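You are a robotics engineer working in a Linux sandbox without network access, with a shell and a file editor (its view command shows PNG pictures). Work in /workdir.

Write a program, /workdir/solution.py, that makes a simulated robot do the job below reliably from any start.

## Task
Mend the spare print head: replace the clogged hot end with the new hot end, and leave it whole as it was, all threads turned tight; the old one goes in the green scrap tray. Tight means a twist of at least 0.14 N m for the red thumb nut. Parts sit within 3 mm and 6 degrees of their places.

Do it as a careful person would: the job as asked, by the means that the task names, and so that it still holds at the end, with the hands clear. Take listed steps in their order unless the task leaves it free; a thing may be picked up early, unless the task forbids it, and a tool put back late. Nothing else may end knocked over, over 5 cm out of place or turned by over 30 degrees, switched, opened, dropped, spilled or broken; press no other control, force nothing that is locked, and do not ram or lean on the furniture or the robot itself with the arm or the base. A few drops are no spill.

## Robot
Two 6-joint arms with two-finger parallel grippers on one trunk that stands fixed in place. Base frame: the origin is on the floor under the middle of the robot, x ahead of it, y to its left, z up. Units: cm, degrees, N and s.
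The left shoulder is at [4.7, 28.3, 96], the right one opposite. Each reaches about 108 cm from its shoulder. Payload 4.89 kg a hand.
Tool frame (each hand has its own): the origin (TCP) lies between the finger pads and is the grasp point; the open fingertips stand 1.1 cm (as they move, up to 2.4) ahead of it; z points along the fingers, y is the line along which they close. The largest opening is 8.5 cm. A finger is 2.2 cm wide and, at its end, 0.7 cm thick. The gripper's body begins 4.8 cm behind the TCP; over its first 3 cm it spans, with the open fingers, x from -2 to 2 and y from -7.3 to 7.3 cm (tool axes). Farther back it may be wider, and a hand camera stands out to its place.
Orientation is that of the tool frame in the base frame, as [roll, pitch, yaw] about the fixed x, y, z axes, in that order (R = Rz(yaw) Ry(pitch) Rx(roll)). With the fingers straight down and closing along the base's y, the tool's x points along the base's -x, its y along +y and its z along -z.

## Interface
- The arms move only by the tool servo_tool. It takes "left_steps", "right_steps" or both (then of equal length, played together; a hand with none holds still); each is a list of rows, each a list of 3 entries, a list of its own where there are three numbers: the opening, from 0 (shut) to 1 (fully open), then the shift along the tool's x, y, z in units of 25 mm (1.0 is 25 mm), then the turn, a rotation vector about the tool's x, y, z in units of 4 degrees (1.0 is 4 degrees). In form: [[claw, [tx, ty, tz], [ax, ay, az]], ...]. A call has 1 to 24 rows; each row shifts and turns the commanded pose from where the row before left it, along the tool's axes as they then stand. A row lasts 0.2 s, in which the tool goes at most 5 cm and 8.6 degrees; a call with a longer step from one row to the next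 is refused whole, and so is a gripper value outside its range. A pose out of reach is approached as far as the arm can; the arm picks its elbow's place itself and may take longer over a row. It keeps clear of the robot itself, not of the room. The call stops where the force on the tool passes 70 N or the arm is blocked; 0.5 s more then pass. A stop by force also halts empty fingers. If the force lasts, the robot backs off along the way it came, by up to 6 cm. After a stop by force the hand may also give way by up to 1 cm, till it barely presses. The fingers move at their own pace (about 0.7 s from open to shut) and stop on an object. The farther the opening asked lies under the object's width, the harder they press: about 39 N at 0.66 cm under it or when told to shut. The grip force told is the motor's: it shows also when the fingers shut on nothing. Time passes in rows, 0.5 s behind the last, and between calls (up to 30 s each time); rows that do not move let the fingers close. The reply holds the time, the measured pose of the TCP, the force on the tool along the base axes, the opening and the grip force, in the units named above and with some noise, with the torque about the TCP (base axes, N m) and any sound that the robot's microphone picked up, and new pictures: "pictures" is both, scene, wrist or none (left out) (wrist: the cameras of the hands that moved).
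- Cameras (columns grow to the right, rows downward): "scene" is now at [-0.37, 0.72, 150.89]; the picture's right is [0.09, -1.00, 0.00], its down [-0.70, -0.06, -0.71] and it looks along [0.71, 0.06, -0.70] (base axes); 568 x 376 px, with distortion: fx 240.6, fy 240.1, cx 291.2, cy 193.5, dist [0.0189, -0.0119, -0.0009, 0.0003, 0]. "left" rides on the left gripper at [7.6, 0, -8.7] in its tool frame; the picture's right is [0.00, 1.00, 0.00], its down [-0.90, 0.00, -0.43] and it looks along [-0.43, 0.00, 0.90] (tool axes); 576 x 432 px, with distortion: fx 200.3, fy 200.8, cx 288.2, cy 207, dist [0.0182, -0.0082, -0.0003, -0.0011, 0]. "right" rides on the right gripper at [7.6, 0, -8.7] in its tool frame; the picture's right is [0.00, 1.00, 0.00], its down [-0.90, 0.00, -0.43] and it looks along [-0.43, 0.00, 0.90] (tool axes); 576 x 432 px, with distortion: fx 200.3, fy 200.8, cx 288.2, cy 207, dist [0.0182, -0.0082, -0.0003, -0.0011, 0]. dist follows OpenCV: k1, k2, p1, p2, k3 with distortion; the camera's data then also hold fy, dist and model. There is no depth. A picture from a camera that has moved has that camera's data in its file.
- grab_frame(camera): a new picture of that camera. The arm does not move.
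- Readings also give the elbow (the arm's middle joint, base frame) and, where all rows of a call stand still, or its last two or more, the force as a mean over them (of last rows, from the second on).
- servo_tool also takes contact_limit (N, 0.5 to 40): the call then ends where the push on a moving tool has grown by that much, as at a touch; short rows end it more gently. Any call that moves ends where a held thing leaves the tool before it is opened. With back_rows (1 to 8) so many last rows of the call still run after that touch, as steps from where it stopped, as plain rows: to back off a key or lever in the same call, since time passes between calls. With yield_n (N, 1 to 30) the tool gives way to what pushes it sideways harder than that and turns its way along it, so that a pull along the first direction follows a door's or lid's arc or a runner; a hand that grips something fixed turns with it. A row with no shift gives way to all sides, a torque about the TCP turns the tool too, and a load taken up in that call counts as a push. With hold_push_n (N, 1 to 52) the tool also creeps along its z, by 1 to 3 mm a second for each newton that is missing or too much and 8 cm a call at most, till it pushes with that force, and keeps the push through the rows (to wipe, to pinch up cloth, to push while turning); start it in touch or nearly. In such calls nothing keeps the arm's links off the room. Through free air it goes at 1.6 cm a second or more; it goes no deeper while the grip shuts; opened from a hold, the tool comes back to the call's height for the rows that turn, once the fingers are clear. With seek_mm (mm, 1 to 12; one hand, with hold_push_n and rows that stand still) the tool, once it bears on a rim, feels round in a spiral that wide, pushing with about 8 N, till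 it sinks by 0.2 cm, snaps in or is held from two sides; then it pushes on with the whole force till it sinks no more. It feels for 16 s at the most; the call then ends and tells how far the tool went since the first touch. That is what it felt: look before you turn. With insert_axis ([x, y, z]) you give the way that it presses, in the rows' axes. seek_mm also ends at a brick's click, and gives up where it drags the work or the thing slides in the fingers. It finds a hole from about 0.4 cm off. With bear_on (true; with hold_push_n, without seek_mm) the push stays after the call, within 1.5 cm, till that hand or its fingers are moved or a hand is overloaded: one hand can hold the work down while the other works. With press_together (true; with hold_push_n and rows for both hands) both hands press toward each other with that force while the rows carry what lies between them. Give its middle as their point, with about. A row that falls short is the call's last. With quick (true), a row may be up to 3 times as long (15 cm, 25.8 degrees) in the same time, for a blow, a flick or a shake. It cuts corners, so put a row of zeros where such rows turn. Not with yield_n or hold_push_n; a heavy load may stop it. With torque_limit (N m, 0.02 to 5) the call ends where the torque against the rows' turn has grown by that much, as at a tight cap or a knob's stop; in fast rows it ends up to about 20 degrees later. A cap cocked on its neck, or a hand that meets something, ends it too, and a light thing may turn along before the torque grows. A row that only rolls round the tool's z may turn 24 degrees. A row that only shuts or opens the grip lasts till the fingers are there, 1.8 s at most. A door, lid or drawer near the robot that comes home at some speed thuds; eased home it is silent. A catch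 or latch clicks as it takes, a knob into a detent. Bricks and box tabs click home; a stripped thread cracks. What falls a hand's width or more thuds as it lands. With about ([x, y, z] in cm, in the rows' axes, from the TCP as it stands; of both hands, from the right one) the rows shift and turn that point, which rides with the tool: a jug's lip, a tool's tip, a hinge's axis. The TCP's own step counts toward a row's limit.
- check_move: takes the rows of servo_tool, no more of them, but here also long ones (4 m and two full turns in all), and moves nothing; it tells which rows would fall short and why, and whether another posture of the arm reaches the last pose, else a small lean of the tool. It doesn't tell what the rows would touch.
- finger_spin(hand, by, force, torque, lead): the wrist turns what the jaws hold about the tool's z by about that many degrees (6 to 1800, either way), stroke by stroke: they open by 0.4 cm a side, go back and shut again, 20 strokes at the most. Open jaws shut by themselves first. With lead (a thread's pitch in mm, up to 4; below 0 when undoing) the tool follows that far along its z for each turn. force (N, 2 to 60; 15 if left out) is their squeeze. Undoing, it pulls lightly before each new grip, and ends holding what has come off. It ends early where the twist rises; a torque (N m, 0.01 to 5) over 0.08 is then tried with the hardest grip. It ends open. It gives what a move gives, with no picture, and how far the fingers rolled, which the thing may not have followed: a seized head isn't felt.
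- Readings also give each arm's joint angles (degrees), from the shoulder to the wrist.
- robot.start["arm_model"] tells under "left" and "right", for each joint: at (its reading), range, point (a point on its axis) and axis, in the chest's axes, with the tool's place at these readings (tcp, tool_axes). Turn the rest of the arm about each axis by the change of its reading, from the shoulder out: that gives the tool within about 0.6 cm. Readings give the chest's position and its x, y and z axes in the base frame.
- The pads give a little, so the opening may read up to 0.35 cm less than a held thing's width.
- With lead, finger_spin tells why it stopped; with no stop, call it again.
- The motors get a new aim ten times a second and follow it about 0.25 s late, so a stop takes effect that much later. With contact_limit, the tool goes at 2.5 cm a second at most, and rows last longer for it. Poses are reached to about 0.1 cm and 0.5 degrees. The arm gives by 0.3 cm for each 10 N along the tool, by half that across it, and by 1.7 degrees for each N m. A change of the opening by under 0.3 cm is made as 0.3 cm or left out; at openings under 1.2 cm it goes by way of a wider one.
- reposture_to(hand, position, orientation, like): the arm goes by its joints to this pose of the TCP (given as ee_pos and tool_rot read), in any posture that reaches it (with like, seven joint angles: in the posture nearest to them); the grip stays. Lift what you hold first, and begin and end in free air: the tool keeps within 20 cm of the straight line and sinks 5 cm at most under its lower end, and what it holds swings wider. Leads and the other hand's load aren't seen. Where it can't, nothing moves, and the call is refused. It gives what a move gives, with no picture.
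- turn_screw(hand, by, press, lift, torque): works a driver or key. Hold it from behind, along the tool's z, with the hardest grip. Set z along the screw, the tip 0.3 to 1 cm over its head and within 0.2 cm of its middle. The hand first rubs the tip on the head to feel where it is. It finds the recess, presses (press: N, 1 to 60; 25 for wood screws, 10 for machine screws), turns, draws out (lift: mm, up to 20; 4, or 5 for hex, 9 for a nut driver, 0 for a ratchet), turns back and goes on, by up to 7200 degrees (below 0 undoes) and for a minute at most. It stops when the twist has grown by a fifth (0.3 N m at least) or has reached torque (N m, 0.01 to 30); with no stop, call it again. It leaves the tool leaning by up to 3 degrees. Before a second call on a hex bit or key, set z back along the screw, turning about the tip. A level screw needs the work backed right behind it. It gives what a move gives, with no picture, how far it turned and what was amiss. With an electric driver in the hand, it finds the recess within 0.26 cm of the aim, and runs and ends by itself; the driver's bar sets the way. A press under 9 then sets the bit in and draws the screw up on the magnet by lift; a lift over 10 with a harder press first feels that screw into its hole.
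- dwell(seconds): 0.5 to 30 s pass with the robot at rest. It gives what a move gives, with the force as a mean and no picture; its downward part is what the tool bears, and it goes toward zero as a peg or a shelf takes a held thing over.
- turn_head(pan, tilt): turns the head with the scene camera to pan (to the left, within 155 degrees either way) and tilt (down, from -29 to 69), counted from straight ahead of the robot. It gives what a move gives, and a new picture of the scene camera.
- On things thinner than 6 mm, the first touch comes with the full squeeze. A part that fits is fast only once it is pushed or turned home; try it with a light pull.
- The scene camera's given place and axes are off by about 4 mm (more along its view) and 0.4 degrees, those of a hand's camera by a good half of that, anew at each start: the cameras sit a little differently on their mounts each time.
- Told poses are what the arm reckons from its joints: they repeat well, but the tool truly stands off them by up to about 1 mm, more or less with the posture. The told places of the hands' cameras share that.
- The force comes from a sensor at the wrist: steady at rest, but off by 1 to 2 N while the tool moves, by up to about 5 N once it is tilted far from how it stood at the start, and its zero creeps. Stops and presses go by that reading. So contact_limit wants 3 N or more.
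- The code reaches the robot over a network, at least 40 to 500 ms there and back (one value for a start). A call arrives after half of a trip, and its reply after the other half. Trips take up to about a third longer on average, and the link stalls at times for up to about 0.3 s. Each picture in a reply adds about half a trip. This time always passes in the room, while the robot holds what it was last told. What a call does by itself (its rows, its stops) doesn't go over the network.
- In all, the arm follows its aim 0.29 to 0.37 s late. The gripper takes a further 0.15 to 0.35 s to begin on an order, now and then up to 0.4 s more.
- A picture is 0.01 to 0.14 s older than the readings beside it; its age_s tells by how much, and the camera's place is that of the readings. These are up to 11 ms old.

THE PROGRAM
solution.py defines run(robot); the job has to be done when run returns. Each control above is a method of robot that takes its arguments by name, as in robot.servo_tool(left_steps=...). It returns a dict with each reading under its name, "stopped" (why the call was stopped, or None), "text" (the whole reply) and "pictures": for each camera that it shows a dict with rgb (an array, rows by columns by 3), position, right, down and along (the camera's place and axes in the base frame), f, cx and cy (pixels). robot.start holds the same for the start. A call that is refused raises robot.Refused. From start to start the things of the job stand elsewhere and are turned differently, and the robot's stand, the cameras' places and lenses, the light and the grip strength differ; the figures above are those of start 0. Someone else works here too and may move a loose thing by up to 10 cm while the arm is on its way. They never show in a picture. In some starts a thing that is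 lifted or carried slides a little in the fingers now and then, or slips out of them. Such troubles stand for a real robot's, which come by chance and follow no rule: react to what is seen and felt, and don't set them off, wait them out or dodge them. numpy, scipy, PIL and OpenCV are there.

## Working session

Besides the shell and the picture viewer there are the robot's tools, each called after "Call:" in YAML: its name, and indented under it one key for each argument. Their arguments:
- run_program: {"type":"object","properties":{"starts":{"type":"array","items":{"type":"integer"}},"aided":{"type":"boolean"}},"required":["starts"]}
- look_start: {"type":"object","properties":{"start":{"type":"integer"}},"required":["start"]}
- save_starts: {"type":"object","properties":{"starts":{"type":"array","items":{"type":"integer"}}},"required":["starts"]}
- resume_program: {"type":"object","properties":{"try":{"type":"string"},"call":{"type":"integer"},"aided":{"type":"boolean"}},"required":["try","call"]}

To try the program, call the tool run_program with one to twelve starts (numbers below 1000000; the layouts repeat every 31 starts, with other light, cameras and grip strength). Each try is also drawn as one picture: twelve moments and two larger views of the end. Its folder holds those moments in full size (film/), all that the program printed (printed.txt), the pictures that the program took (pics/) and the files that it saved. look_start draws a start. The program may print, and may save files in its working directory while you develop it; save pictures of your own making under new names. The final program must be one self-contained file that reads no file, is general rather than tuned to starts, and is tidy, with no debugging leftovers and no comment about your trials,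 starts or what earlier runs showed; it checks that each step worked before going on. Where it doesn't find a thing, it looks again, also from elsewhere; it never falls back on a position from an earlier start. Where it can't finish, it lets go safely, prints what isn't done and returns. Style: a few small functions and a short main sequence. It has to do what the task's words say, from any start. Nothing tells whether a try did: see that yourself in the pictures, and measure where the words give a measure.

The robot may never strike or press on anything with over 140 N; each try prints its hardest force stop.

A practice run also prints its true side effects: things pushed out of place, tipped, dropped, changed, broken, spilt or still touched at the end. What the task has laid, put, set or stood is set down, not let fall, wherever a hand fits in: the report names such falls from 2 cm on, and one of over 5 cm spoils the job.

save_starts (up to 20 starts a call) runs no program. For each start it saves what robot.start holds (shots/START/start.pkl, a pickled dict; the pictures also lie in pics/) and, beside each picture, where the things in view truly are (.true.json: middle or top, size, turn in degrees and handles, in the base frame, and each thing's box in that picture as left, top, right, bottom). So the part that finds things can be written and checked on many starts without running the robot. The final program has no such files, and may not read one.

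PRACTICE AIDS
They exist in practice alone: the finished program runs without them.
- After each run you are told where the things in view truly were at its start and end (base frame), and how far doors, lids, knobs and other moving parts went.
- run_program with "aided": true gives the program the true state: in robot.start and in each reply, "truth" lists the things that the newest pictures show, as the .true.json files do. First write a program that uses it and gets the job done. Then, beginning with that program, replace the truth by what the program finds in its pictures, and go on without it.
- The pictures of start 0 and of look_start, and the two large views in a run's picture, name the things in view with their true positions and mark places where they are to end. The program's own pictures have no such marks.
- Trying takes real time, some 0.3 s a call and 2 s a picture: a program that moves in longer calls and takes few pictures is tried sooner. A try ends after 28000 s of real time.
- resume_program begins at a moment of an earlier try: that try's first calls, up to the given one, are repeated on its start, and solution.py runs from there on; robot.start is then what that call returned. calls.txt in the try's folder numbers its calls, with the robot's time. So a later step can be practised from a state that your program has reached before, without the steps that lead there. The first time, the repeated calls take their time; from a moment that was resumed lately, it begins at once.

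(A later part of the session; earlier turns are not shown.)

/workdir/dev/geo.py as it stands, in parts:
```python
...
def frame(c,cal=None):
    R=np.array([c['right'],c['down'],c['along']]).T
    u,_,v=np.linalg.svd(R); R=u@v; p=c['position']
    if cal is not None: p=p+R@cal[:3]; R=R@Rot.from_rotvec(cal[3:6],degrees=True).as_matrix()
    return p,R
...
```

View /tmp/m.png

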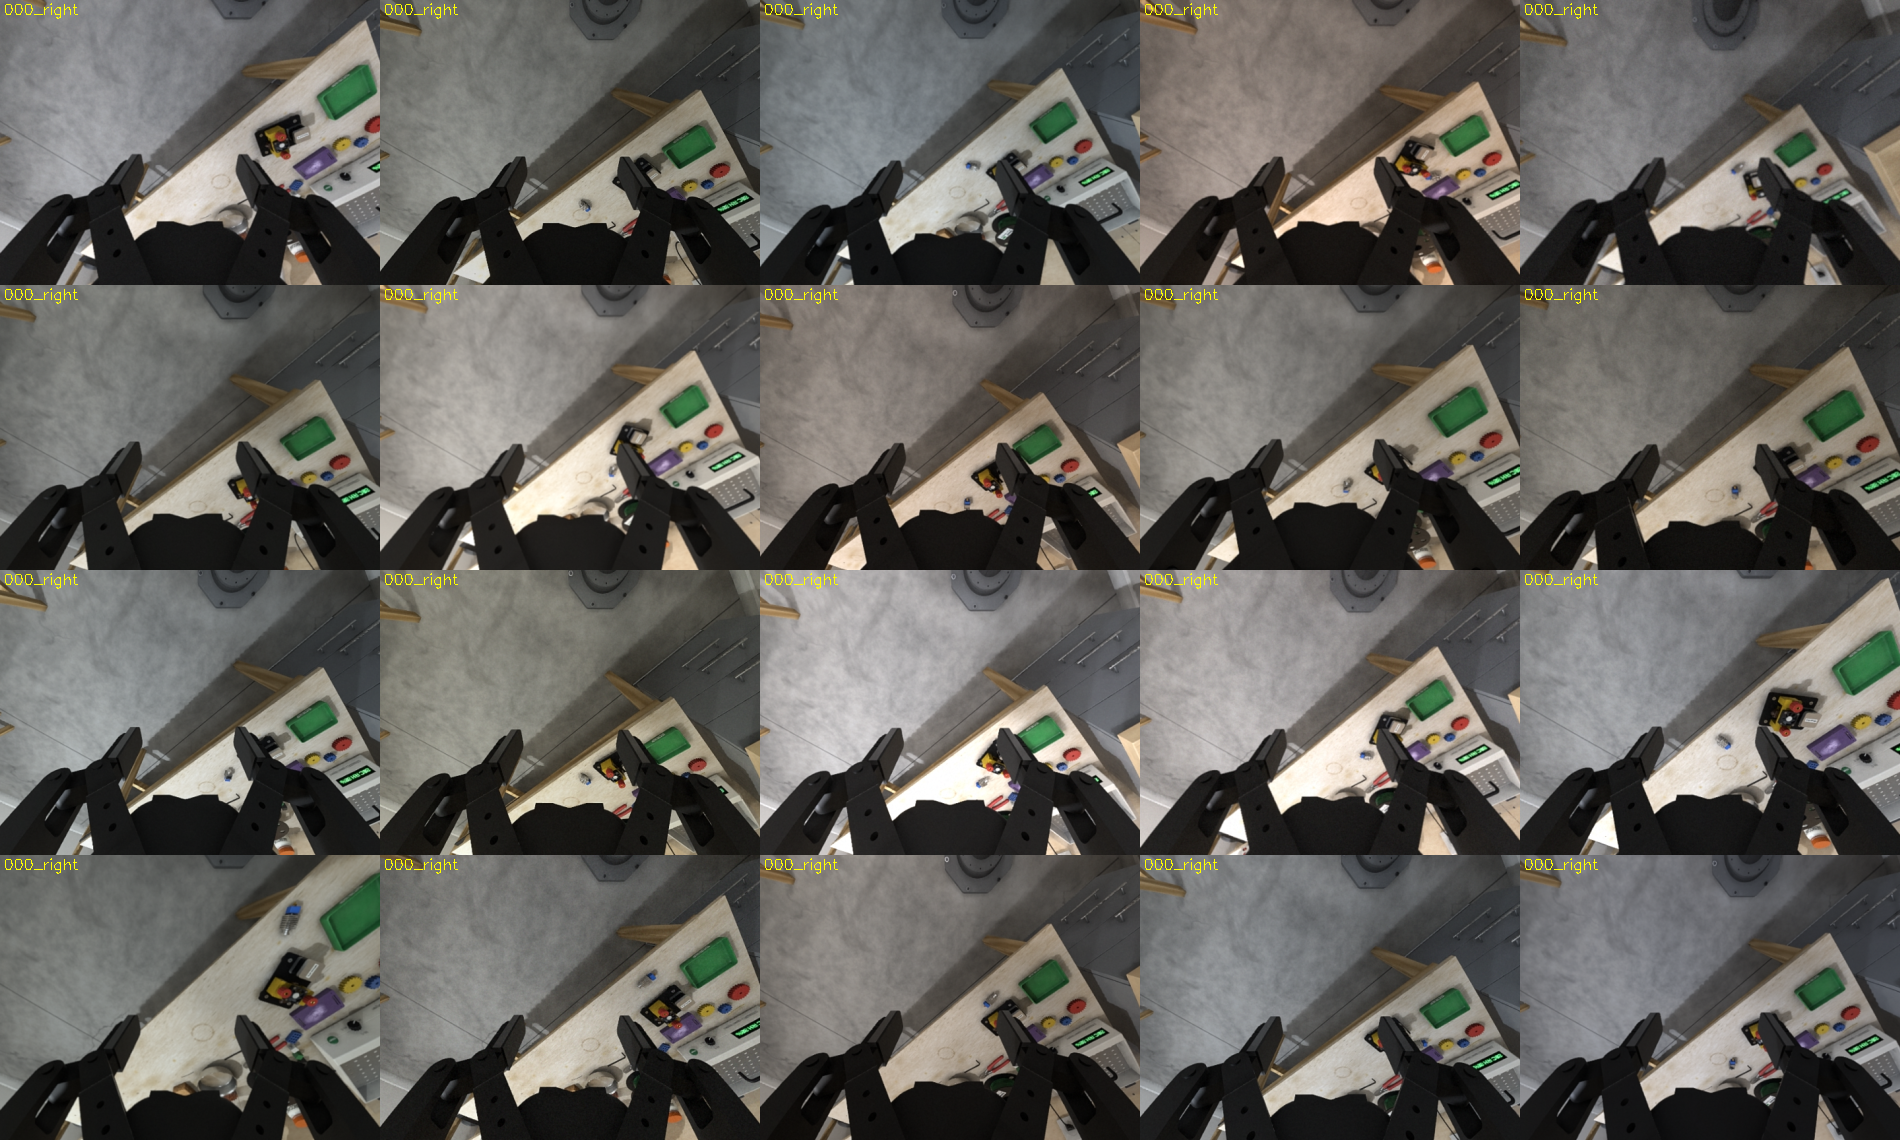

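```bash
mkdir -p /workdir/src && cd /workdir && cat > src/a_head.py <<'E'
"""Swap the hot end of the spare print head.

Lengths are in cm and angles in degrees. A part's pose is [x, y, z, yaw] in the base frame,
z being the level that it stands on.
"""
import cv2
import numpy as np
from scipy.optimize import least_squares
from scipy.spatial.transform import Rotation


class Trouble(Exception):
    """A step did not work out."""


# ---------------------------------------------------------------- geometry

def wrap(angle, period=360.0):
    return (angle + period / 2) % period - period / 2


def heading(vector):
    return np.degrees(np.arctan2(vector[1], vector[0]))


def unit(yaw):
    return np.array([np.cos(np.radians(yaw)), np.sin(np.radians(yaw)), 0.0])


def turned(rotvec):
    return Rotation.from_rotvec(rotvec, degrees=True).as_matrix()


def placed(pose, points):
    """Points of a part, in the base frame."""
    return np.asarray(points, float) @ turned([0, 0, pose[3]]).T + pose[:3]


def at_height(point, z):
    return np.array([point[0], point[1], z])


def gap(a, b):
    return float(np.hypot(a[0] - b[0], a[1] - b[1]))

E
cat > src/b_arm.py <<'E'

# ---------------------------------------------------------------- arm

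OPEN = 8.5
FINGERTIP = 2.42        # how far the tips stand ahead of the TCP on a narrow grip
CAMERA_OFFSET = 7.6
WRIST_LIMIT = 164.0
REACH_RESERVE = 1.5


class Arm:
    """One arm, moved to absolute poses, fingers down unless the reach calls for a lean."""

    def __init__(self, robot, side):
        self.robot, self.side = robot, side
        self.sign = 1 if side == 'left' else -1
        self.base = np.array([6.0, 42.0 * self.sign, 96.0])
        self.mount = np.zeros(6)
        self.read(robot.start)
        self.opening = min(self.width, OPEN)
        self.aim, self.aim_rot = self.pos, self.rot

    def read(self, reply):
        self.reply = reply
        self.pos = np.array(reply[self.side + '_ee_pos'], float)
        self.rot = Rotation.from_euler('xyz', reply[self.side + '_tool_rot'], degrees=True).as_matrix()
        self.width = reply[self.side + '_width']
        self.force = np.array(reply.get(self.side + '_mean force') or reply[self.side + '_force'], float)

    @property
    def yaw(self):
        return heading(self.aim_rot[:, 0])

    def azimuth(self, point):
        """Direction of the arm's plane with the tool at this point."""
        offset = np.degrees(np.arcsin(13.4 / max(gap(point, self.base), 20.0)))
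        return heading(point[:3] - self.base) + self.sign * offset

    def wrist(self, point, yaw):
        """Angle of the last joint; it grows as the tool turns clockwise."""
        return wrap(self.azimuth(point) + 180 - yaw)

    def yaw_at(self, point, wrist):
        return self.azimuth(point) + 180 - wrist

    def reserve(self, point, lean=0.0):
        """How much farther the arm could stretch at this point."""
        sin, cos = np.sin(np.radians(lean)), np.cos(np.radians(lean))
        radial = np.sqrt(max(gap(point, self.base) ** 2 - 13.4 ** 2, 0.0))
        return 81.7 - np.hypot(radial - 10 * cos - 24.2 * sin, point[2] - 10 * sin + 24.2 * cos - self.base[2])

    def lean_for(self, point):
        """The least outward lean that brings this point within reach."""
        return next((lean for lean in range(0, 45) if self.reserve(point, lean) >= REACH_RESERVE), 45)

    def rotation(self, point, yaw, lean):
        return turned(unit(self.azimuth(point) - 90) * lean) @ turned([0, 0, yaw]) @ np.diag([1.0, -1.0, -1.0])

    def row(self, shift=(0, 0, 0), turn=(0, 0, 0)):
        return [self.opening / OPEN, [float(v) / 2.5 for v in shift], [float(v) / 4 for v in turn]]

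    def play(self, rows, **options):
        """Run rows and keep track of the commanded pose. True if the robot stopped early."""
        for first in range(0, len(rows), 24):
            batch = rows[first:first + 24]
            self.read(self.robot.servo_tool(**{self.side + '_steps': batch}, **options))
            for _, shift, turn in batch:
                self.aim = self.aim + self.aim_rot @ shift * 2.5
                self.aim_rot = self.aim_rot @ turned(np.multiply(turn, 4))
            if self.reply['stopped'] or 'hold_push_n' in options or np.linalg.norm(self.aim - self.pos) > 0.6:
                self.aim, self.aim_rot = self.pos, self.rot
            if self.reply['stopped']:
                return True
        return False

    def rows_to(self, point, yaw, lean, step):
        """Rows that roll the wrist first and then go straight to the point."""
        roll = self.wrist(point, yaw) - self.wrist(self.aim, self.yaw)
        rolls = int(np.ceil(abs(roll) / 23.5)) if abs(roll) > 8 else 0
        rows = [self.row(turn=(0, 0, roll / rolls)) for _ in range(rolls)]
        rot = self.aim_rot @ turned([0, 0, roll if rolls else 0])
        turn = Rotation.from_matrix(rot.T @ self.rotation(point, yaw, lean)).as_rotvec(degrees=True)
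        shift = point - self.aim
        count = max(int(np.ceil(np.linalg.norm(shift) / step)), int(np.ceil(np.linalg.norm(turn) / 8)), 1)
        for _ in range(count):
            rows.append(self.row(rot.T @ shift / count, turn / count))
            rot = rot @ turned(turn / count)
        return rows

    def go(self, point, yaw=None, lean=0.0, step=3.5):
        """Move through free air."""
        point = np.asarray(point, float)
        if self.play(self.rows_to(point, self.yaw if yaw is None else yaw, lean, step)):
            raise Trouble('the %s arm was stopped: %s' % (self.side, self.reply['stopped']))
        self.aim = (self.aim + self.pos) / 2

    def feel(self, point, yaw=None, lean=0.0, step=0.15, limit=3.5):
        """Move gently. True if something was touched on the way."""
        rows = self.rows_to(np.asarray(point, float), self.yaw if yaw is None else yaw, lean, step)
        return self.play(rows, contact_limit=limit)

    def fingers(self, opening):
        self.opening = opening
        self.play([self.row()])
        return self.width

    def picture(self):
        return self.robot.grab_frame(camera=self.side)['pictures'][self.side]

E
cat > dev/collect1.py <<'E'
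import pickle
def run(robot):
    np.set_printoptions(precision=2,suppress=True)
    arms={s:Arm(robot,s) for s in ('left','right')}
    T={}
    def upd(r):
        for t in r.get('truth',[]):
            if 'centre' in t:
                if t['name'] in T and t['name']!='red thumb nut' and gap(T[t['name']]['centre'],t['centre'])>0.5: print('MOVED',t['name'],T[t['name']]['centre'],t['centre'],T[t['name']]['yaw'],t['yaw'])
                T[t['name']]=t
    upd(robot.start)
    log=[]
    def snap(a,tag):
        r=robot.grab_frame(camera=a.side); upd(r); p=r['pictures'][a.side]
        log.append(dict(tag=tag,side=a.side,pic=p,truth=dict(T),pos=a.pos,rot=a.rot,width=a.width))
        print(tag,a.reply['time'],a.pos,a.aim-a.pos,a.reply[a.side+'_tool_rot'],a.reply[a.side+'_joint angles'],round(a.wrist(a.pos,a.yaw),1),round(a.reserve(a.pos),1))
    def head():
        t=T['spare print head']; return np.r_[(np.array(t['centre'])+1.65*unit(t['yaw']))[:2],80,t['yaw']]
    H=head()
    a=max(arms.values(),key=lambda a:min(a.reserve(placed(H,[0,s*3.6,10])) for s in (-1,1)))
    b=arms['left' if a.side=='right' else 'right']
    def park(b): 
        p=np.array([42,b.sign*36,114.]); b.go(p,b.yaw_at(p,0))
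    park(b)
    def view(a,point,height,yaw,off=7.6):
        p=at_height(point,80+height)-off*unit(yaw); lean=a.lean_for(p)
        a.go(p,yaw,lean)
    for w in (90,-90,0):
        view(a,H,26,a.yaw_at(H,w),3); snap(a,'wide')
    for d in sorted((0,90,180,270),key=lambda d:a.wrist(H,H[3]+d)):
        H=head(); y=a.yaw_at(H,np.clip(a.wrist(H,H[3]+d),-160,160))
        view(a,placed(H,[-1,0,0]),11.5,y,3.5); snap(a,'head')
    t=T['new hot end']; E=np.r_[(np.array(t['centre'])-0.55*unit(t['yaw']))[:2],80,t['yaw']]
    a.go(at_height(a.pos,96),lean=a.lean_for(at_height(a.pos,96)))
    c=max(arms.values(),key=lambda a:a.reserve(at_height(E,84)))
    if a.reserve(at_height(E,84))<-3 and c is not a:
        park(a); a=c
    for k in range(2):
        t=T['new hot end']; E=np.r_[(np.array(t['centre'])-0.55*unit(t['yaw']))[:2],80,t['yaw']]
        y=E[3] if abs(a.wrist(E,E[3]))<160 else E[3]+180
        view(a,E,13,y,3); snap(a,'hot')
    a.opening=4.2
    p=at_height(E,83.2); lean=a.lean_for(p); R=a.rotation(p,y,lean); print('lean',lean)
    p=at_height(E,80.9)-R[:,2]*2.42
    a.go(p-R[:,2]*6,y,a.lean_for(p-R[:,2]*6)); snap(a,'hover')
    a.go(p-R[:,2]*3,y,lean)
    print(a.feel(p,y,lean,0.4)); print(a.fingers(0)); snap(a,'grip')
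    a.go(p-R[:,2]*5,y,lean); snap(a,'lifted'); print(T['new hot end'])
    a.go(p-R[:,2]*1,y,lean); print(a.feel(p+R[:,2]*0.5,y,lean)); a.fingers(4.2); a.go(p-R[:,2]*6,y,lean); snap(a,'after'); print(T['new hot end'])
    pickle.dump(log,open('log.pkl','wb'))
E
cat src/a_head.py src/b_arm.py dev/collect1.py > solution.py; python -c "import solution"
```

```text
(no output)
```

Call:
run_program:
  starts: [2,3,5,7,9,12]
  aided: true

```text
start 2: the program ran to its end; ended at 42 s after 33 calls; force stops 0; side effects: none; picture: runs/018_start2/film.png
truly, at the start (base frame, cm): spare print head middle [81.2, 6.0, 83.0], turned -43.0 degrees; new hot end middle [79.8, -8.0, 81.1], turned -108.0 degrees; fan shroud middle [82.4, 4.9, 83.6], turned -43.0 degrees; red thumb nut middle [80.0, 2.2, 85.7], turned -43.0 degrees; red thumb nut middle [84.9, 7.5, 85.7], turned -43.0 degrees; clogged hot end middle [82.9, 4.5, 83.0], turned -43.0 degrees; green scrap tray top [61.5, 18.4, 80.4], turned -45.0 degrees; cross screwdriver middle [62.9, 53.0, 92.5], turned 39.0 degrees; red spare gear middle [70.7, 33.2, 80.7], turned -5.0 degrees; green scrap tray middle [61.5, 18.4, 81.1], turned -45.0 degrees; blue spare gear middle [77.1, 31.8, 80.7], turned -25.0 degrees; yellow spare gear middle [77.8, 25.5, 80.7], turned -45.0 degrees; dryer heat dial middle [88.8, 28.7, 84.2], turned to 0.0 degrees (shut 0.0, open 240.0); printed case lid middle [85.9, 19.4, 80.8], turned -41.0 degrees; wiping cloth middle [45.5, 69.3, 91.3], its own corners [[28.5, 69.5, 91.3], [44.6, 52.7, 91.4], [61.7, 68.9, 91.3], [45.6, 85.7, 91.3]], 100% lying open; dryer start button middle [93.9, 24.6, 84.5], slid to -0.0 (shut 0.0, open 0.2)
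truly, at the end (base frame, cm): spare print head middle [81.2, 6.0, 83.0], turned -43.0 degrees; new hot end middle [79.8, -8.0, 81.1], turned -108.0 degrees; fan shroud middle [82.4, 4.9, 83.6], turned -43.0 degrees; red thumb nut middle [80.0, 2.2, 85.7], turned -43.0 degrees; red thumb nut middle [84.9, 7.5, 85.7], turned -43.0 degrees; clogged hot end middle [82.9, 4.5, 83.0], turned -43.0 degrees; green scrap tray top [61.5, 18.4, 80.4], turned -45.0 degrees; hex key middle [103.9, -2.1, 80.2], turned 130.0 degrees; pliers middle [103.9, 7.5, 80.8], turned -37.0 degrees; printed case lid middle [85.9, 19.4, 80.8], turned -41.0 degrees; half printed block middle [96.5, 16.6, 80.6], turned -17.0 degrees; green scrap tray middle [61.5, 18.4, 81.1], turned -45.0 degrees; white calibration cube middle [101.1, 17.7, 81.0], turned -37.0 degrees; yellow spare gear middle [77.8, 25.5, 80.7], turned -45.0 degrees; dryer start button middle [93.9, 24.6, 84.5], slid to -0.0 (shut 0.0, open 0.2); dryer heat dial middle [88.8, 28.7, 84.2], turned to 0.0 degrees (shut 0.0, open 240.0)
truly, parts that move: dryer heat dial turns from 0 (shut) to 240 (open) degrees: 0 at the start, 0 to 0 on the way, 0 at the end; dryer start button slides from 0 (shut) to 2 (open) mm: -0 at the start, -0 to -0 on the way, -0 at the end
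wide 6.0 [ 81.57   2.   106.15] [-0.02  0.   -0.07] [176.0, -0.1, 73.3] [18.9, 54.7, 0.0, 22.0, 80.6, 90.3, -87.7] 88.0 -0.3
wide 8.9 [ 83.2    7.78 106.  ] [ 0.04 -0.02  0.  ] [-177.9, -0.1, -106.8] [14.7, 53.7, 0.0, 23.6, 79.3, 89.8, 87.9] -87.9 0.7
wide 11.0 [ 85.28   4.06 105.94] [-0.   -0.03  0.03] [-180.0, 8.8, 163.3] [16.8, 55.2, 0.0, 22.9, 87.0, 90.0, 0.1] 0.0 -2.4
head 14.4 [79.1   7.97 91.51] [ 0.01 -0.01 -0.  ] [-180.0, -0.2, -43.1] [15.4, 47.5, 0.0, 55.8, 103.4, 89.9, 152.3] -152.4 9.4
head 16.5 [84.08  8.09 91.51] [-0.01  0.01 -0.01] [-179.9, -0.1, -132.9] [14.4, 55.6, 0.0, 40.7, 96.3, 89.9, 61.5] -61.4 5.1
head 18.6 [84.2   3.17 91.48] [ 0.02 -0.    0.01] [-179.9, 0.1, 137.2] [17.5, 60.8, 0.0, 30.8, 91.6, 89.9, -25.3] 25.4 2.9
head 20.7 [79.26  2.98 91.46] [0.01 0.01 0.02] [179.9, -0.1, 47.0] [18.8, 51.5, 0.0, 48.6, 100.2, 90.0, -114.3] 114.2 7.1
hot 25.2 [80.89 -4.69 93.06] [ 0.    0.03 -0.03] [179.9, 0.3, -108.1] [23.3, 63.9, 0.0, 22.3, 86.1, 90.2, 95.2] -95.2 1.6
hot 26.3 [80.9  -4.65 93.01] [-0.    0.01 -0.01] [179.9, 0.2, -108.1] [23.2, 63.8, 0.0, 22.5, 86.3, 90.2, 95.2] -95.2 1.6
lean 0
hover 28.4 [79.98 -7.43 89.35] [-0.01 -0.02 -0.01] [179.9, 0.1, -108.0] [25.1, 66.0, 0.0, 23.6, 89.4, 90.1, 97.1] -97.1 1.8
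False
2.41
grip 33.3 [80.04 -7.45 83.26] [-0.07 -0.03  0.06] [179.8, 0.1, -108.0] [25.1, 67.3, 0.0, 29.8, 97.0, 90.1, 97.1] -97.1 2.8
lifted 34.6 [79.98 -7.48 88.22] [-0.01  0.    0.05] [179.8, 0.1, -108.0] [25.1, 66.2, 0.0, 24.9, 90.8, 90.1, 97.1] -97.1 2.0
{'name': 'new hot end', 'centre': [79.8, -8.0, 86.2], 'size': [6.2, 2.4, 2.2], 'yaw': -108.0, 'tilt': 0, 'foot_top_z': [85.1, 87.3]}
True
after 41.4 [79.9  -7.49 89.32] [0.03 0.01 0.  ] [-179.5, -0.2, -108.1] [25.1, 64.9, 0.0, 25.9, 91.3, 89.9, 97.1] -97.1 1.8
{'name': 'new hot end', 'centre': [79.8, -8.0, 81.1], 'size': [6.2, 2.4, 2.2], 'yaw': -108.0, 'tilt': 0, 'foot_top_z': [80.0, 82.2]}

start 3: the program ran to its end; ended at 46 s after 34 calls; force stops 0; side effects: none; picture: runs/018_start3/film.png
truly, at the start (base frame, cm): spare print head middle [81.0, -7.6, 83.0], turned -17.0 degrees; new hot end middle [89.3, 2.8, 81.1], turned -87.0 degrees; fan shroud middle [82.6, -8.1, 83.6], turned -17.0 degrees; red thumb nut middle [81.5, -11.5, 85.7], turned -17.0 degrees; red thumb nut middle [83.6, -4.7, 85.7], turned -17.0 degrees; clogged hot end middle [83.1, -8.3, 83.0], turned -17.0 degrees; green scrap tray top [72.1, 7.8, 80.4], turned -45.0 degrees; cross screwdriver middle [73.5, 42.4, 92.5], turned 39.0 degrees; green scrap tray middle [72.1, 7.8, 81.1], turned -45.0 degrees; red spare gear middle [81.3, 22.6, 80.7], turned -5.0 degrees; wiping cloth middle [56.1, 58.7, 91.3], its own corners [[39.1, 58.9, 91.3], [55.2, 42.1, 91.4], [72.3, 58.3, 91.3], [56.2, 75.1, 91.3]], 100% lying open; blue spare gear middle [87.7, 21.2, 80.7], turned -25.0 degrees; yellow filament offcut middle [88.5, 26.3, 80.1], turned -37.0 degrees; yellow spare gear middle [88.4, 14.8, 80.7], turned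 -45.0 degrees
truly, at the end (base frame, cm): spare print head middle [81.0, -7.6, 83.0], turned -17.0 degrees; new hot end middle [89.2, 2.7, 81.1], turned -87.0 degrees; fan shroud middle [82.6, -8.1, 83.6], turned -17.0 degrees; red thumb nut middle [81.5, -11.5, 85.7], turned -17.0 degrees; red thumb nut middle [83.6, -4.7, 85.7], turned -17.0 degrees; clogged hot end middle [83.1, -8.3, 83.0], turned -17.0 degrees; green scrap tray top [72.1, 7.8, 80.4], turned -45.0 degrees; printed case lid middle [96.5, 8.8, 80.8], turned -41.0 degrees; yellow spare gear middle [88.4, 14.8, 80.7], turned -45.0 degrees; dryer heat dial middle [99.4, 18.1, 84.2], turned to 0.0 degrees (shut 0.0, open 240.0); green scrap tray middle [72.1, 7.8, 81.1], turned -45.0 degrees; dryer start button middle [104.5, 14.0, 84.5], slid to -0.0 (shut 0.0, open 0.2); blue spare gear middle [87.7, 21.2, 80.7], turned -25.0 degrees; half printed block middle [107.1, 6.0, 80.6], turned -17.0 degrees; red spare gear middle [81.3, 22.6, 80.7], turned -5.0 degrees; yellow filament offcut middle [88.5, 26.3, 80.1], turned -37.0 degrees
truly, parts that move: dryer start button slides from 0 (shut) to 2 (open) mm: -0 at the start, -0 to -0 on the way, -0 at the end; dryer heat dial turns from 0 (shut) to 240 (open) degrees: 0 at the start, 0 to 0 on the way, 0 at the end
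wide 6.0 [ 83.3  -10.88 106.12] [ 0.02 -0.05 -0.06] [179.9, 0.1, 104.7] [12.7, 53.1, 0.0, 24.0, 77.2, 90.0, 88.0] 88.0 1.7
wide 8.7 [ 81.79  -5.24 105.92] [0.01 0.03 0.04] [-178.3, -0.1, -75.0] [16.8, 53.6, 0.0, 23.7, 79.0, 90.2, -88.3] -88.0 1.0
wide 10.7 [ 85.5   -7.3  106.02] [-0.01 -0.01 -0.01] [-180.0, 6.7, -165.2] [14.7, 54.5, 0.0, 23.5, 84.7, 90.0, -0.1] 0.0 -1.4
head 13.9 [78.27 -6.76 91.55] [ 0.   -0.   -0.02] [-179.9, -0.1, -16.8] [16.4, 47.1, 0.0, 56.5, 103.7, 89.9, -146.8] -146.6 9.7
head 15.9 [82.65 -4.45 91.57] [-0.    0.   -0.03] [180.0, 0.0, -107.0] [17.1, 56.1, 0.0, 39.7, 95.8, 90.0, -55.9] -55.9 4.8
head 17.8 [84.96 -8.83 91.43] [0.   0.01 0.03] [-179.9, 0.0, 163.2] [13.8, 56.9, 0.0, 38.4, 95.2, 90.1, 30.6] 30.8 4.6
head 19.9 [ 80.51 -11.15  91.48] [0.04 0.01 0.01] [-179.9, -0.1, 73.1] [12.9, 47.6, 0.0, 55.6, 103.2, 89.9, 119.8] 119.9 9.4
hot 31.4 [89.1   6.38 93.04] [ 0.01 -0.02 -0.02] [-175.4, -1.4, -87.1] [14.7, 64.3, 0.0, 22.9, 92.0, 90.1, 107.7] -107.6 -0.5
hot 32.4 [89.1   6.38 92.96] [ 0.01 -0.02  0.02] [-175.3, -1.4, -87.1] [14.7, 64.1, 0.0, 23.5, 92.4, 90.1, 107.7] -107.6 -0.5
lean 4
hover 34.2 [88.74  3.55 89.26] [-0.02 -0.02  0.02] [-175.4, -1.5, -87.0] [16.5, 66.7, 0.0, 23.6, 95.2, 90.2, 109.6] -109.4 -0.4
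False
2.44
grip 38.8 [89.09  3.41 83.32] [ 0.02 -0.01 -0.01] [-176.5, -1.4, -87.0] [16.4, 70.2, 0.0, 25.0, 99.1, 89.8, 109.5] -109.5 0.3
lifted 40.0 [88.76  3.51 88.22] [ 0.01 -0.01  0.04] [-176.5, -1.4, -87.0] [16.5, 68.3, 0.0, 21.6, 93.7, 89.8, 109.5] -109.5 -0.2
{'name': 'new hot end', 'centre': [88.9, 2.8, 86.0], 'size': [6.2, 2.4, 2.2], 'yaw': -87.0, 'tilt': 0, 'foot_top_z': [84.9, 87.1]}
True
after 46.1 [88.66  3.44 89.28] [0.02 0.04 0.01] [-176.0, -1.0, -87.0] [16.7, 67.7, 0.0, 21.5, 93.3, 90.5, 109.7] -109.5 -0.4
{'name': 'new hot end', 'centre': [89.2, 2.7, 81.1], 'size': [6.2, 2.4, 2.2], 'yaw': -87.0, 'tilt': 0, 'foot_top_z': [80.0, 82.2]}

start 5: the program ran to its end; ended at 56 s after 33 calls; force stops 0; side effects: none; picture: runs/018_start5/film.png
truly, at the start (base frame, cm): spare print head middle [87.9, -9.1, 83.0], turned -60.0 degrees; new hot end middle [74.8, -11.8, 81.1], turned 171.0 degrees; fan shroud middle [88.7, -10.5, 83.6], turned -60.0 degrees; red thumb nut middle [85.6, -12.3, 85.7], turned -60.0 degrees; red thumb nut middle [91.9, -8.8, 85.7], turned -60.0 degrees; clogged hot end middle [89.0, -11.1, 83.0], turned -60.0 degrees; green scrap tray top [68.6, 4.3, 80.4], turned -45.0 degrees; cross screwdriver middle [70.0, 38.9, 92.5], turned 39.0 degrees; green scrap tray middle [68.6, 4.3, 81.1], turned -45.0 degrees; red spare gear middle [77.8, 19.1, 80.7], turned -5.0 degrees; blue spare gear middle [84.1, 17.7, 80.7], turned -25.0 degrees; yellow spare gear middle [84.8, 11.3, 80.7], turned -45.0 degrees; yellow filament offcut middle [85.0, 22.8, 80.1], turned -37.0 degrees; wiping cloth middle [52.6, 55.2, 91.3], its own corners [[35.5, 55.4, 91.3], [51.6, 38.6, 91.4], [68.8, 54.8, 91.3], [52.6, 71.6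, 91.3]], 100% lying open
truly, at the end (base frame, cm): spare print head middle [87.9, -9.1, 83.0], turned -60.0 degrees; new hot end middle [74.8, -11.8, 81.1], turned 171.0 degrees; fan shroud middle [88.7, -10.5, 83.6], turned -60.0 degrees; red thumb nut middle [85.6, -12.3, 85.7], turned -60.0 degrees; clogged hot end middle [89.0, -11.1, 83.0], turned -60.0 degrees; green scrap tray top [68.6, 4.3, 80.4], turned -45.0 degrees; green scrap tray middle [68.6, 4.3, 81.1], turned -45.0 degrees; printed case lid middle [93.0, 5.3, 80.8], turned -41.0 degrees; yellow spare gear middle [84.8, 11.3, 80.7], turned -45.0 degrees; wiping cloth middle [52.6, 55.2, 91.3], its own corners [[35.5, 55.4, 91.3], [51.6, 38.6, 91.4], [68.8, 54.8, 91.3], [52.6, 71.6, 91.3]], 100% lying open; blue spare gear middle [84.1, 17.7, 80.7], turned -25.0 degrees; red spare gear middle [77.8, 19.1, 80.7], turned -5.0 degrees; half printed block middle [103.6, 2.5, 80.6], turned -17.0 degrees; dryer heat dial middle [95.9, 14.6, 84.2], turned to 0.0 degrees (shut 0.0, open 240.0); dryer start button middle [101.0, 10.5, 84.5], slid to -0.0 (shut 0.0, open 0.2); cross screwdriver middle [70.0, 38.9, 92.5], turned 39.0 degrees
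truly, parts that move: dryer start button slides from 0 (shut) to 2 (open) mm: -0 at the start, -0 to -0 on the way, -0 at the end; dryer heat dial turns from 0 (shut) to 240 (open) degrees: 0 at the start, 0 to 0 on the way, 0 at the end
wide 7.1 [ 89.31 -13.41 106.1 ] [ 0.02 -0.03 -0.05] [170.2, 0.5, 102.0] [10.2, 54.5, 0.0, 24.4, 88.7, 90.1, 88.2] 88.1 -2.6
wide 10.9 [ 88.06  -7.63 105.92] [0.02 0.02 0.04] [-169.1, 0.6, -77.9] [14.0, 55.8, 0.0, 22.6, 89.3, 89.8, -88.0] -88.1 -3.4
wide 14.2 [ 91.7   -9.93 105.98] [-0.02  0.02  0.01] [179.9, 16.9, -167.8] [12.0, 56.0, 0.0, 24.6, 97.5, 89.8, -0.2] -0.0 -5.8
head 18.2 [86.45 -6.59 91.55] [ 0.01 -0.02 -0.03] [179.9, -0.1, -60.0] [15.0, 62.5, 0.0, 27.3, 89.7, 90.1, -105.0] -105.0 2.3
head 21.2 [91.27 -7.93 91.56] [-0.01  0.01 -0.03] [-178.0, 6.8, -149.8] [13.4, 65.7, 0.0, 23.1, 95.9, 90.0, -16.7] -16.7 -1.5
head 24.4 [ 89.98 -12.7   91.48] [-0.    0.    0.01] [178.9, 0.4, 120.1] [10.6, 64.2, 0.0, 24.4, 89.8, 90.0, 70.4] 70.6 1.3
head 27.5 [ 85.21 -11.55  91.5 ] [0.03 0.01 0.  ] [-180.0, -0.3, 32.2] [11.9, 54.9, 0.0, 42.2, 97.3, 89.9, 159.7] 159.8 5.3
hot 32.7 [ 78.29 -12.35  93.01] [ 0.01 -0.   -0.01] [179.9, 0.0, 171.1] [12.4, 43.1, 0.0, 61.5, 104.6, 89.9, 21.3] 21.4 11.4
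hot 34.7 [ 78.3  -12.35  93.01] [ 0.   -0.   -0.01] [179.9, -0.1, 171.1] [12.4, 43.1, 0.0, 61.3, 104.4, 89.9, 21.3] 21.4 11.4
lean 0
hover 37.6 [ 75.32 -11.94  89.32] [0.01 0.03 0.  ] [179.9, -0.1, 171.1] [13.2, 41.1, 0.0, 70.5, 111.5, 89.9, 22.1] 22.2 15.0
False
2.4
grip 44.1 [ 75.33 -11.93  83.34] [ 0.01  0.04 -0.02] [179.9, -0.1, 171.1] [13.2, 44.8, 0.0, 73.6, 118.2, 89.9, 22.1] 22.2 16.3
lifted 46.4 [ 75.41 -11.92  88.38] [-0.03  0.02 -0.03] [179.9, -0.1, 171.1] [13.2, 41.8, 0.0, 70.9, 112.6, 89.9, 22.1] 22.2 15.2
{'name': 'new hot end', 'centre': [74.9, -11.8, 86.1], 'size': [6.2, 2.4, 2.2], 'yaw': 171.0, 'tilt': 0, 'foot_top_z': [85.0, 87.2]}
True
after 54.9 [ 75.27 -11.91  89.33] [ 0.04  0.01 -0.01] [179.9, -0.1, 171.1] [13.2, 41.1, 0.0, 70.6, 111.6, 89.9, 22.2] 22.3 15.0
{'name': 'new hot end', 'centre': [74.8, -11.8, 81.1], 'size': [6.2, 2.4, 2.2], 'yaw': 171.0, 'tilt': 0, 'foot_top_z': [80.0, 82.2]}

start 7: the program ran to its end; ended at 45 s after 33 calls; force stops 0; side effects: none; picture: runs/018_start7/film.png
truly, at the start (base frame, cm): spare print head middle [81.9, -8.2, 83.0], turned -49.0 degrees; new hot end middle [98.6, -17.0, 81.1], turned 180.0 degrees; fan shroud middle [83.0, -9.4, 83.6], turned -49.0 degrees; red thumb nut middle [80.3, -11.8, 85.7], turned -49.0 degrees; red thumb nut middle [85.7, -7.1, 85.7], turned -49.0 degrees; clogged hot end middle [83.4, -9.9, 83.0], turned -49.0 degrees; green scrap tray top [68.6, 4.2, 80.4], turned -45.0 degrees; cross screwdriver middle [70.0, 38.9, 92.5], turned 39.0 degrees; red spare gear middle [77.8, 19.1, 80.7], turned -5.0 degrees; blue spare gear middle [84.1, 17.7, 80.7], turned -25.0 degrees; green scrap tray middle [68.6, 4.2, 81.1], turned -45.0 degrees; yellow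 spare gear middle [84.9, 11.3, 80.7], turned -45.0 degrees; dryer heat dial middle [95.9, 14.6, 84.2], turned to 0.0 degrees (shut 0.0, open 240.0); wiping cloth middle [52.6, 55.2, 91.3], its own corners [[35.5, 55.4, 91.3], [51.6, 38.6, 91.4], [68.8, 54.8, 91.3], [52.7, 71.6, 91.3]], 100% lying open; printed case lid middle [93.0, 5.3, 80.8], turned -41.0 degrees; dryer start button middle [101.0, 10.5, 84.5], slid to -0.0 (shut 0.0, open 0.2)
truly, at the end (base frame, cm): spare print head middle [81.9, -8.2, 83.0], turned -49.0 degrees; new hot end middle [98.6, -17.0, 81.1], turned 180.0 degrees; fan shroud middle [83.0, -9.4, 83.6], turned -49.0 degrees; red thumb nut middle [80.3, -11.8, 85.7], turned -49.0 degrees; red thumb nut middle [85.7, -7.1, 85.7], turned -49.0 degrees; clogged hot end middle [83.4, -9.9, 83.0], turned -49.0 degrees; green scrap tray top [68.6, 4.2, 80.4], turned -45.0 degrees; hex key middle [111.0, -16.3, 80.2], turned 130.0 degrees; pliers middle [111.0, -6.7, 80.8], turned -37.0 degrees; half printed block middle [103.6, 2.5, 80.6], turned -17.0 degrees; printed case lid middle [93.0, 5.3, 80.8], turned -41.0 degrees; white calibration cube middle [108.2, 3.5, 81.0], turned -37.0 degrees; dryer start button middle [101.0, 10.5, 84.5], slid to -0.0 (shut 0.0, open 0.2); steel parts dish middle [124.1, -21.6, 82.1], turned -45.0 degrees; green calibration cube middle [111.7, 6.4, 81.0], turned -12.0 degrees; wiping cloth middle [52.6, 55.2, 91.3], its own corners [[35.5, 55.4, 91.3], [51.6, 38.6, 91.4], [68.8, 54.8, 91.3], [52.7, 71.6, 91.3]], 100% lying open
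truly, parts that move: dryer heat dial turns from 0 (shut) to 240 (open) degrees: 0 at the start, 0 to 0 on the way, 0 at the end; dryer start button slides from 0 (shut) to 2 (open) mm: -0 at the start, -0 to -0 on the way, -0 at the end
wide 6.5 [ 83.72 -12.43 106.02] [-0.01  0.04 -0.01] [180.0, 0.2, 103.4] [11.6, 52.7, 0.0, 24.8, 77.5, 90.2, 88.2] 87.9 1.9
wide 9.6 [ 82.28  -6.57 106.02] [-0.    0.02 -0.01] [-179.1, 0.2, -76.3] [15.7, 54.3, 0.0, 21.9, 77.2, 89.9, -88.0] -88.0 1.0
wide 11.9 [ 85.96  -8.8  105.98] [-0.03  0.03  0.01] [179.9, 5.9, -166.3] [13.6, 55.1, 0.0, 22.1, 83.1, 89.9, 0.0] -0.1 -1.2
head 15.1 [80.02 -6.02 91.56] [ 0.01 -0.01 -0.03] [-180.0, 0.2, -48.9] [16.5, 50.3, 0.0, 50.5, 100.8, 89.8, -114.6] -114.4 7.8
head 17.6 [84.99 -6.41 91.49] [-0.01  0.01  0.01] [-179.9, 0.0, -138.9] [15.4, 59.0, 0.0, 34.2, 93.3, 90.1, -25.7] -25.6 3.6
head 19.9 [ 84.59 -11.31  91.47] [ 0.02 -0.01  0.02] [179.9, -0.1, 130.9] [12.1, 54.1, 0.0, 43.6, 97.7, 89.8, 61.3] 61.2 5.8
head 22.2 [ 79.71 -11.01  91.51] [-0.01  0.01 -0.01] [-180.0, 0.0, 41.0] [13.2, 46.5, 0.0, 57.6, 104.1, 90.0, 152.2] 152.2 10.1
hot 27.7 [102.1  -17.01  93.03] [ 0.03  0.01 -0.02] [176.8, 25.8, 179.1] [6.8, 68.8, 0.0, 22.6, 117.4, 90.2, 7.0] 7.6 -9.2
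hot 29.0 [102.12 -17.02  92.95] [0.01 0.01 0.02] [176.8, 25.8, 179.1] [6.9, 68.9, 0.0, 22.5, 117.4, 90.2, 7.0] 7.6 -9.2
lean 15
hover 31.2 [ 97.   -17.24  89.03] [-0.01 -0.01  0.  ] [178.4, 12.1, 179.6] [7.0, 67.6, 0.0, 24.7, 104.5, 89.9, 7.3] 7.2 -3.4
False
2.39
grip 36.4 [ 98.56 -17.07  83.24] [-0.03 -0.01 -0.  ] [178.0, 14.9, 179.5] [7.0, 71.1, 0.0, 27.2, 113.4, 89.9, 7.3] 7.3 -4.0
MOVED new hot end [98.6, -17.0, 81.1] [97.3, -17.2, 85.9] 180.0 180.0
lifted 38.0 [ 97.29 -17.22  88.05] [-0.02 -0.01  0.01] [178.0, 14.8, 179.5] [7.0, 65.8, 0.0, 30.8, 111.6, 89.9, 7.3] 7.3 -3.5
{'name': 'new hot end', 'centre': [97.3, -17.2, 85.9], 'size': [6.2, 2.4, 2.2], 'yaw': 180.0, 'tilt': 0, 'foot_top_z': [84.8, 87.0]}
True
MOVED new hot end [97.3, -17.2, 85.9] [98.6, -17.0, 81.1] 180.0 180.0
after 45.0 [ 96.93 -17.26  88.92] [ 0.03 -0.    0.06] [178.0, 14.8, 180.0] [7.0, 64.7, 0.0, 31.8, 111.4, 89.8, 6.7] 7.3 -3.3
{'name': 'new hot end', 'centre': [98.6, -17.0, 81.1], 'size': [6.2, 2.4, 2.2], 'yaw': 180.0, 'tilt': 0, 'foot_top_z': [80.0, 82.2]}

start 9: the program ran to its end; ended at 55 s after 34 calls; force stops 0; side effects: none; picture: runs/018_start9/film.png
truly, at the start (base frame, cm): spare print head middle [82.6, 3.7, 83.0], turned -50.0 degrees; new hot end middle [95.5, -9.6, 81.1], turned -176.0 degrees; fan shroud middle [83.6, 2.5, 83.6], turned -50.0 degrees; red thumb nut middle [80.9, 0.2, 85.7], turned -50.0 degrees; red thumb nut middle [86.4, 4.8, 85.7], turned -50.0 degrees; green scrap tray top [65.1, 14.8, 80.4], turned -45.0 degrees; cross screwdriver middle [66.5, 49.5, 92.5], turned 39.0 degrees; green scrap tray middle [65.1, 14.8, 81.1], turned -45.0 degrees; red spare gear middle [74.2, 29.7, 80.7], turned -5.0 degrees
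truly, at the end (base frame, cm): spare print head middle [82.6, 3.7, 83.0], turned -50.0 degrees; new hot end middle [95.6, -9.7, 81.1], turned -176.0 degrees; fan shroud middle [83.6, 2.5, 83.6], turned -50.0 degrees; red thumb nut middle [80.9, 0.2, 85.7], turned -50.0 degrees; red thumb nut middle [86.4, 4.8, 85.7], turned -50.0 degrees; clogged hot end middle [84.0, 2.0, 83.0], turned -50.0 degrees; green scrap tray top [65.1, 14.8, 80.4], turned -45.0 degrees; hex key middle [107.5, -5.7, 80.2], turned 130.0 degrees; pliers middle [107.4, 3.9, 80.8], turned -37.0 degrees; half printed block middle [100.1, 13.1, 80.6], turned -17.0 degrees; printed case lid middle [89.4, 15.9, 80.8], turned -41.0 degrees; white calibration cube middle [104.7, 14.1, 81.0], turned -37.0 degrees; steel parts dish middle [120.6, -11.0, 82.1], turned -45.0 degrees; green calibration cube middle [108.1, 17.0, 81.0], turned -12.0 degrees; dryer start button middle [97.5, 21.1, 84.5], slid to -0.0 (shut 0.0, open 0.2); cross screwdriver middle [66.5, 49.5, 92.5], turned 39.0 degrees
truly, parts that move: dryer start button slides from 0 (shut) to 2 (open) mm: -0 at the start, -0 to -0 on the way, -0 at the end; dryer heat dial turns from 0 (shut) to 240 (open) degrees: 0 at the start, 0 to 0 on the way, 0 at the end
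wide 7.5 [ 82.69  -0.33 106.08] [ 0.02 -0.04 -0.04] [171.0, 0.1, 72.1] [20.2, 54.1, 0.0, 24.9, 88.0, 90.2, -87.8] 88.1 -2.2
wide 11.5 [ 84.61   5.12 105.92] [-0.01  0.08  0.04] [-172.9, 0.4, -108.3] [16.3, 54.3, 0.0, 24.2, 85.5, 90.1, 88.0] -88.1 -1.4
wide 14.7 [ 86.54   1.56 106.02] [-0.01 -0.03 -0.01] [179.8, 13.8, 161.6] [18.2, 55.8, 0.0, 23.6, 93.1, 90.2, -0.2] 0.0 -4.5
head 18.3 [80.75  5.97 91.54] [ 0.01 -0.04 -0.02] [-179.9, 0.1, -49.8] [16.5, 51.6, 0.0, 48.3, 99.8, 90.2, 146.7] -146.4 7.1
head 20.6 [85.68  5.45 91.43] [0.01 0.   0.03] [-180.0, -0.2, -140.3] [15.8, 61.9, 0.0, 28.7, 90.4, 89.9, 55.5] -55.8 2.6
head 23.0 [85.26  0.53 91.41] [ 0.   -0.    0.05] [179.0, 1.7, 129.9] [19.0, 64.7, 0.0, 23.6, 90.3, 90.0, -31.1] 31.0 0.8
head 25.4 [80.3   1.03 91.51] [ 0.02 -0.04 -0.  ] [-179.9, -0.1, 40.0] [19.8, 55.2, 0.0, 41.5, 96.6, 90.2, -120.1] 120.2 5.3
hot 36.9 [99.09 -9.35 93.2 ] [-0.02 -0.   -0.1 ] [176.4, 23.5, -176.9] [11.5, 68.8, 0.0, 21.3, 113.8, 89.8, 7.6] 8.2 -8.6
hot 38.2 [99.16 -9.4  93.05] [-0.06  0.02 -0.02] [176.4, 23.6, -176.9] [11.4, 68.8, 0.0, 21.6, 114.3, 89.8, 7.6] 8.2 -8.6
lean 13
hover 40.4 [94.18 -9.98 89.16] [ 0.01  0.02 -0.03] [178.4, 11.0, -176.3] [11.7, 67.2, 0.0, 24.9, 103.3, 89.9, 7.8] 7.9 -3.0
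False
2.41
grip 45.8 [95.45 -9.74 83.27] [ 0.07  0.07 -0.01] [178.0, 12.8, -176.4] [11.7, 70.8, 0.0, 27.0, 110.8, 89.8, 7.8] 7.9 -3.2
MOVED new hot end [95.6, -9.7, 81.1] [94.5, -9.9, 86.0] -176.0 -176.0
lifted 47.4 [94.44 -9.93 88.15] [-0.01  0.01 -0.01] [178.0, 12.8, -176.4] [11.7, 66.2, 0.0, 29.1, 108.2, 89.8, 7.9] 7.9 -3.0
{'name': 'new hot end', 'centre': [94.5, -9.9, 86.0], 'size': [6.2, 2.4, 2.2], 'yaw': -176.0, 'tilt': 0, 'foot_top_z': [84.9, 87.1]}
True
MOVED new hot end [94.5, -9.9, 86.0] [95.6, -9.7, 81.1] -176.0 -176.0
after 54.4 [94.21 -9.88 89.08] [-0.01 -0.03  0.01] [178.5, 12.8, -176.3] [11.9, 65.5, 0.0, 29.1, 107.6, 90.3, 7.9] 8.0 -3.0
{'name': 'new hot end', 'centre': [95.6, -9.7, 81.1], 'size': [6.2, 2.4, 2.2], 'yaw': -176.0, 'tilt': 0, 'foot_top_z': [80.0, 82.2]}

start 12: the program ran to its end; ended at 52 s after 33 calls; force stops 0; side effects: none; picture: runs/018_start12/film.png
truly, at the start (base frame, cm): spare print head middle [82.1, -5.6, 83.0], turned -27.0 degrees; new hot end middle [97.2, -9.6, 81.1], turned -47.0 degrees; fan shroud middle [83.6, -6.3, 83.6], turned -27.0 degrees; red thumb nut middle [82.0, -9.5, 85.7], turned -27.0 degrees; red thumb nut middle [85.3, -3.1, 85.7], turned -27.0 degrees; clogged hot end middle [84.1, -6.6, 83.0], turned -27.0 degrees; green scrap tray top [72.1, 7.8, 80.4], turned -45.0 degrees; cross screwdriver middle [73.5, 42.4, 92.5], turned 39.0 degrees; green scrap tray middle [72.1, 7.8, 81.1], turned -45.0 degrees
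truly, at the end (base frame, cm): spare print head middle [82.1, -5.6, 83.0], turned -27.0 degrees; new hot end middle [97.2, -9.6, 81.1], turned -46.0 degrees; fan shroud middle [83.6, -6.3, 83.6], turned -27.0 degrees; red thumb nut middle [82.0, -9.5, 85.7], turned -27.0 degrees; red thumb nut middle [85.3, -3.1, 85.7], turned -27.0 degrees; green scrap tray top [72.1, 7.8, 80.4], turned -45.0 degrees; printed case lid middle [96.5, 8.8, 80.8], turned -41.0 degrees; pliers middle [114.5, -3.1, 80.8], turned -37.0 degrees; half printed block middle [107.1, 6.0, 80.6], turned -17.0 degrees; hex key middle [114.6, -12.7, 80.2], turned 130.0 degrees; white calibration cube middle [111.7, 7.1, 81.0], turned -37.0 degrees; dryer start button middle [104.5, 14.0, 84.5], slid to -0.0 (shut 0.0, open 0.2); yellow spare gear middle [88.4, 14.8, 80.7], turned -45.0 degrees; dryer heat dial middle [99.4, 18.1, 84.2], turned to 0.0 degrees (shut 0.0, open 240.0); green calibration cube middle [115.2, 10.0, 81.0], turned -12.0 degrees; green scrap tray middle [72.1, 7.8, 81.1], turned -45.0 degrees
truly, parts that move: dryer start button slides from 0 (shut) to 2 (open) mm: -0 at the start, -0 to -0 on the way, -0 at the end; dryer heat dial turns from 0 (shut) to 240 (open) degrees: 0 at the start, 0 to 0 on the way, 0 at the end
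wide 6.3 [ 84.35  -9.28 105.94] [0.01 0.02 0.03] [176.9, -0.1, 105.5] [13.5, 53.8, 0.0, 23.8, 80.6, 89.9, 88.1] 87.9 0.3
wide 9.7 [ 82.76  -3.47 106.03] [ 0.    0.   -0.02] [-175.1, 0.3, -74.7] [17.7, 54.4, 0.0, 23.0, 82.3, 89.9, -87.7] -88.0 -0.6
wide 12.6 [ 86.48  -5.55 106.02] [-0.01  0.01 -0.01] [-180.0, 9.9, -164.1] [15.6, 55.3, 0.0, 23.0, 88.2, 90.0, -0.2] -0.0 -2.9
head 16.3 [79.52 -4.28 91.44] [ 0.02 -0.01  0.03] [-179.9, -0.2, -27.0] [17.8, 50.8, 0.0, 49.9, 100.9, 90.1, -135.1] -135.2 7.5
head 18.9 [84.26 -2.73 91.53] [ 0.   -0.02 -0.02] [180.0, 0.0, -117.1] [17.8, 61.5, 0.0, 29.4, 90.8, 90.0, -45.1] -45.2 2.7
head 21.5 [85.8  -7.47 91.53] [-0.   -0.01 -0.01] [-179.9, 0.0, 153.2] [14.5, 59.8, 0.0, 32.5, 92.4, 90.1, 41.3] 41.5 3.3
head 24.1 [81.05 -9.05 91.49] [0.02 0.02 0.01] [180.0, 0.0, 63.0] [14.3, 49.8, 0.0, 51.7, 101.4, 89.9, 131.3] 131.3 8.2
hot 30.1 [94.79 -7.04 93.  ] [-0.01  0.02  0.  ] [-165.9, -7.7, -47.8] [13.4, 66.5, 0.0, 22.7, 105.2, 89.8, -119.7] -118.6 -5.4
hot 31.7 [94.8  -7.04 92.97] [-0.01  0.02  0.02] [-165.9, -7.7, -47.9] [13.4, 66.5, 0.0, 22.7, 105.3, 89.8, -119.7] -118.6 -5.4
lean 15
hover 34.1 [94.71 -9.61 89.04] [-0.01 -0.02 -0.  ] [-169.8, -6.2, -47.4] [11.9, 68.3, 0.0, 23.2, 103.5, 90.1, -121.3] -120.5 -3.5
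False
2.42
grip 40.7 [96.23 -9.33 83.41] [-0.02  0.   -0.17] [-167.1, -7.8, -47.7] [11.9, 71.4, 0.0, 26.6, 113.0, 90.1, -121.3] -120.3 -4.1
MOVED new hot end [97.2, -9.6, 81.3] [95.9, -9.8, 86.0] -46.0 -46.0
lifted 42.5 [94.99 -9.54 88.  ] [-0.02 -0.03  0.03] [-167.2, -7.7, -47.7] [11.9, 66.3, 0.0, 30.0, 111.2, 90.1, -121.3] -120.2 -3.6
{'name': 'new hot end', 'centre': [95.9, -9.8, 86.0], 'size': [6.2, 2.4, 2.2], 'yaw': -46.0, 'tilt': 13, 'foot_top_z': [84.7, 87.3]}
True
MOVED new hot end [95.9, -9.8, 86.0] [97.2, -9.6, 81.1] -46.0 -46.0
after 51.0 [94.67 -9.66 88.88] [0.01 0.01 0.08] [-166.8, -7.4, -48.2] [11.8, 64.9, 0.0, 31.4, 111.4, 89.7, -120.8] -120.3 -3.5
{'name': 'new hot end', 'centre': [97.2, -9.6, 81.1], 'size': [6.2, 2.4, 2.2], 'yaw': -46.0, 'tilt': 0, 'foot_top_z': [80.0, 82.2]}
```

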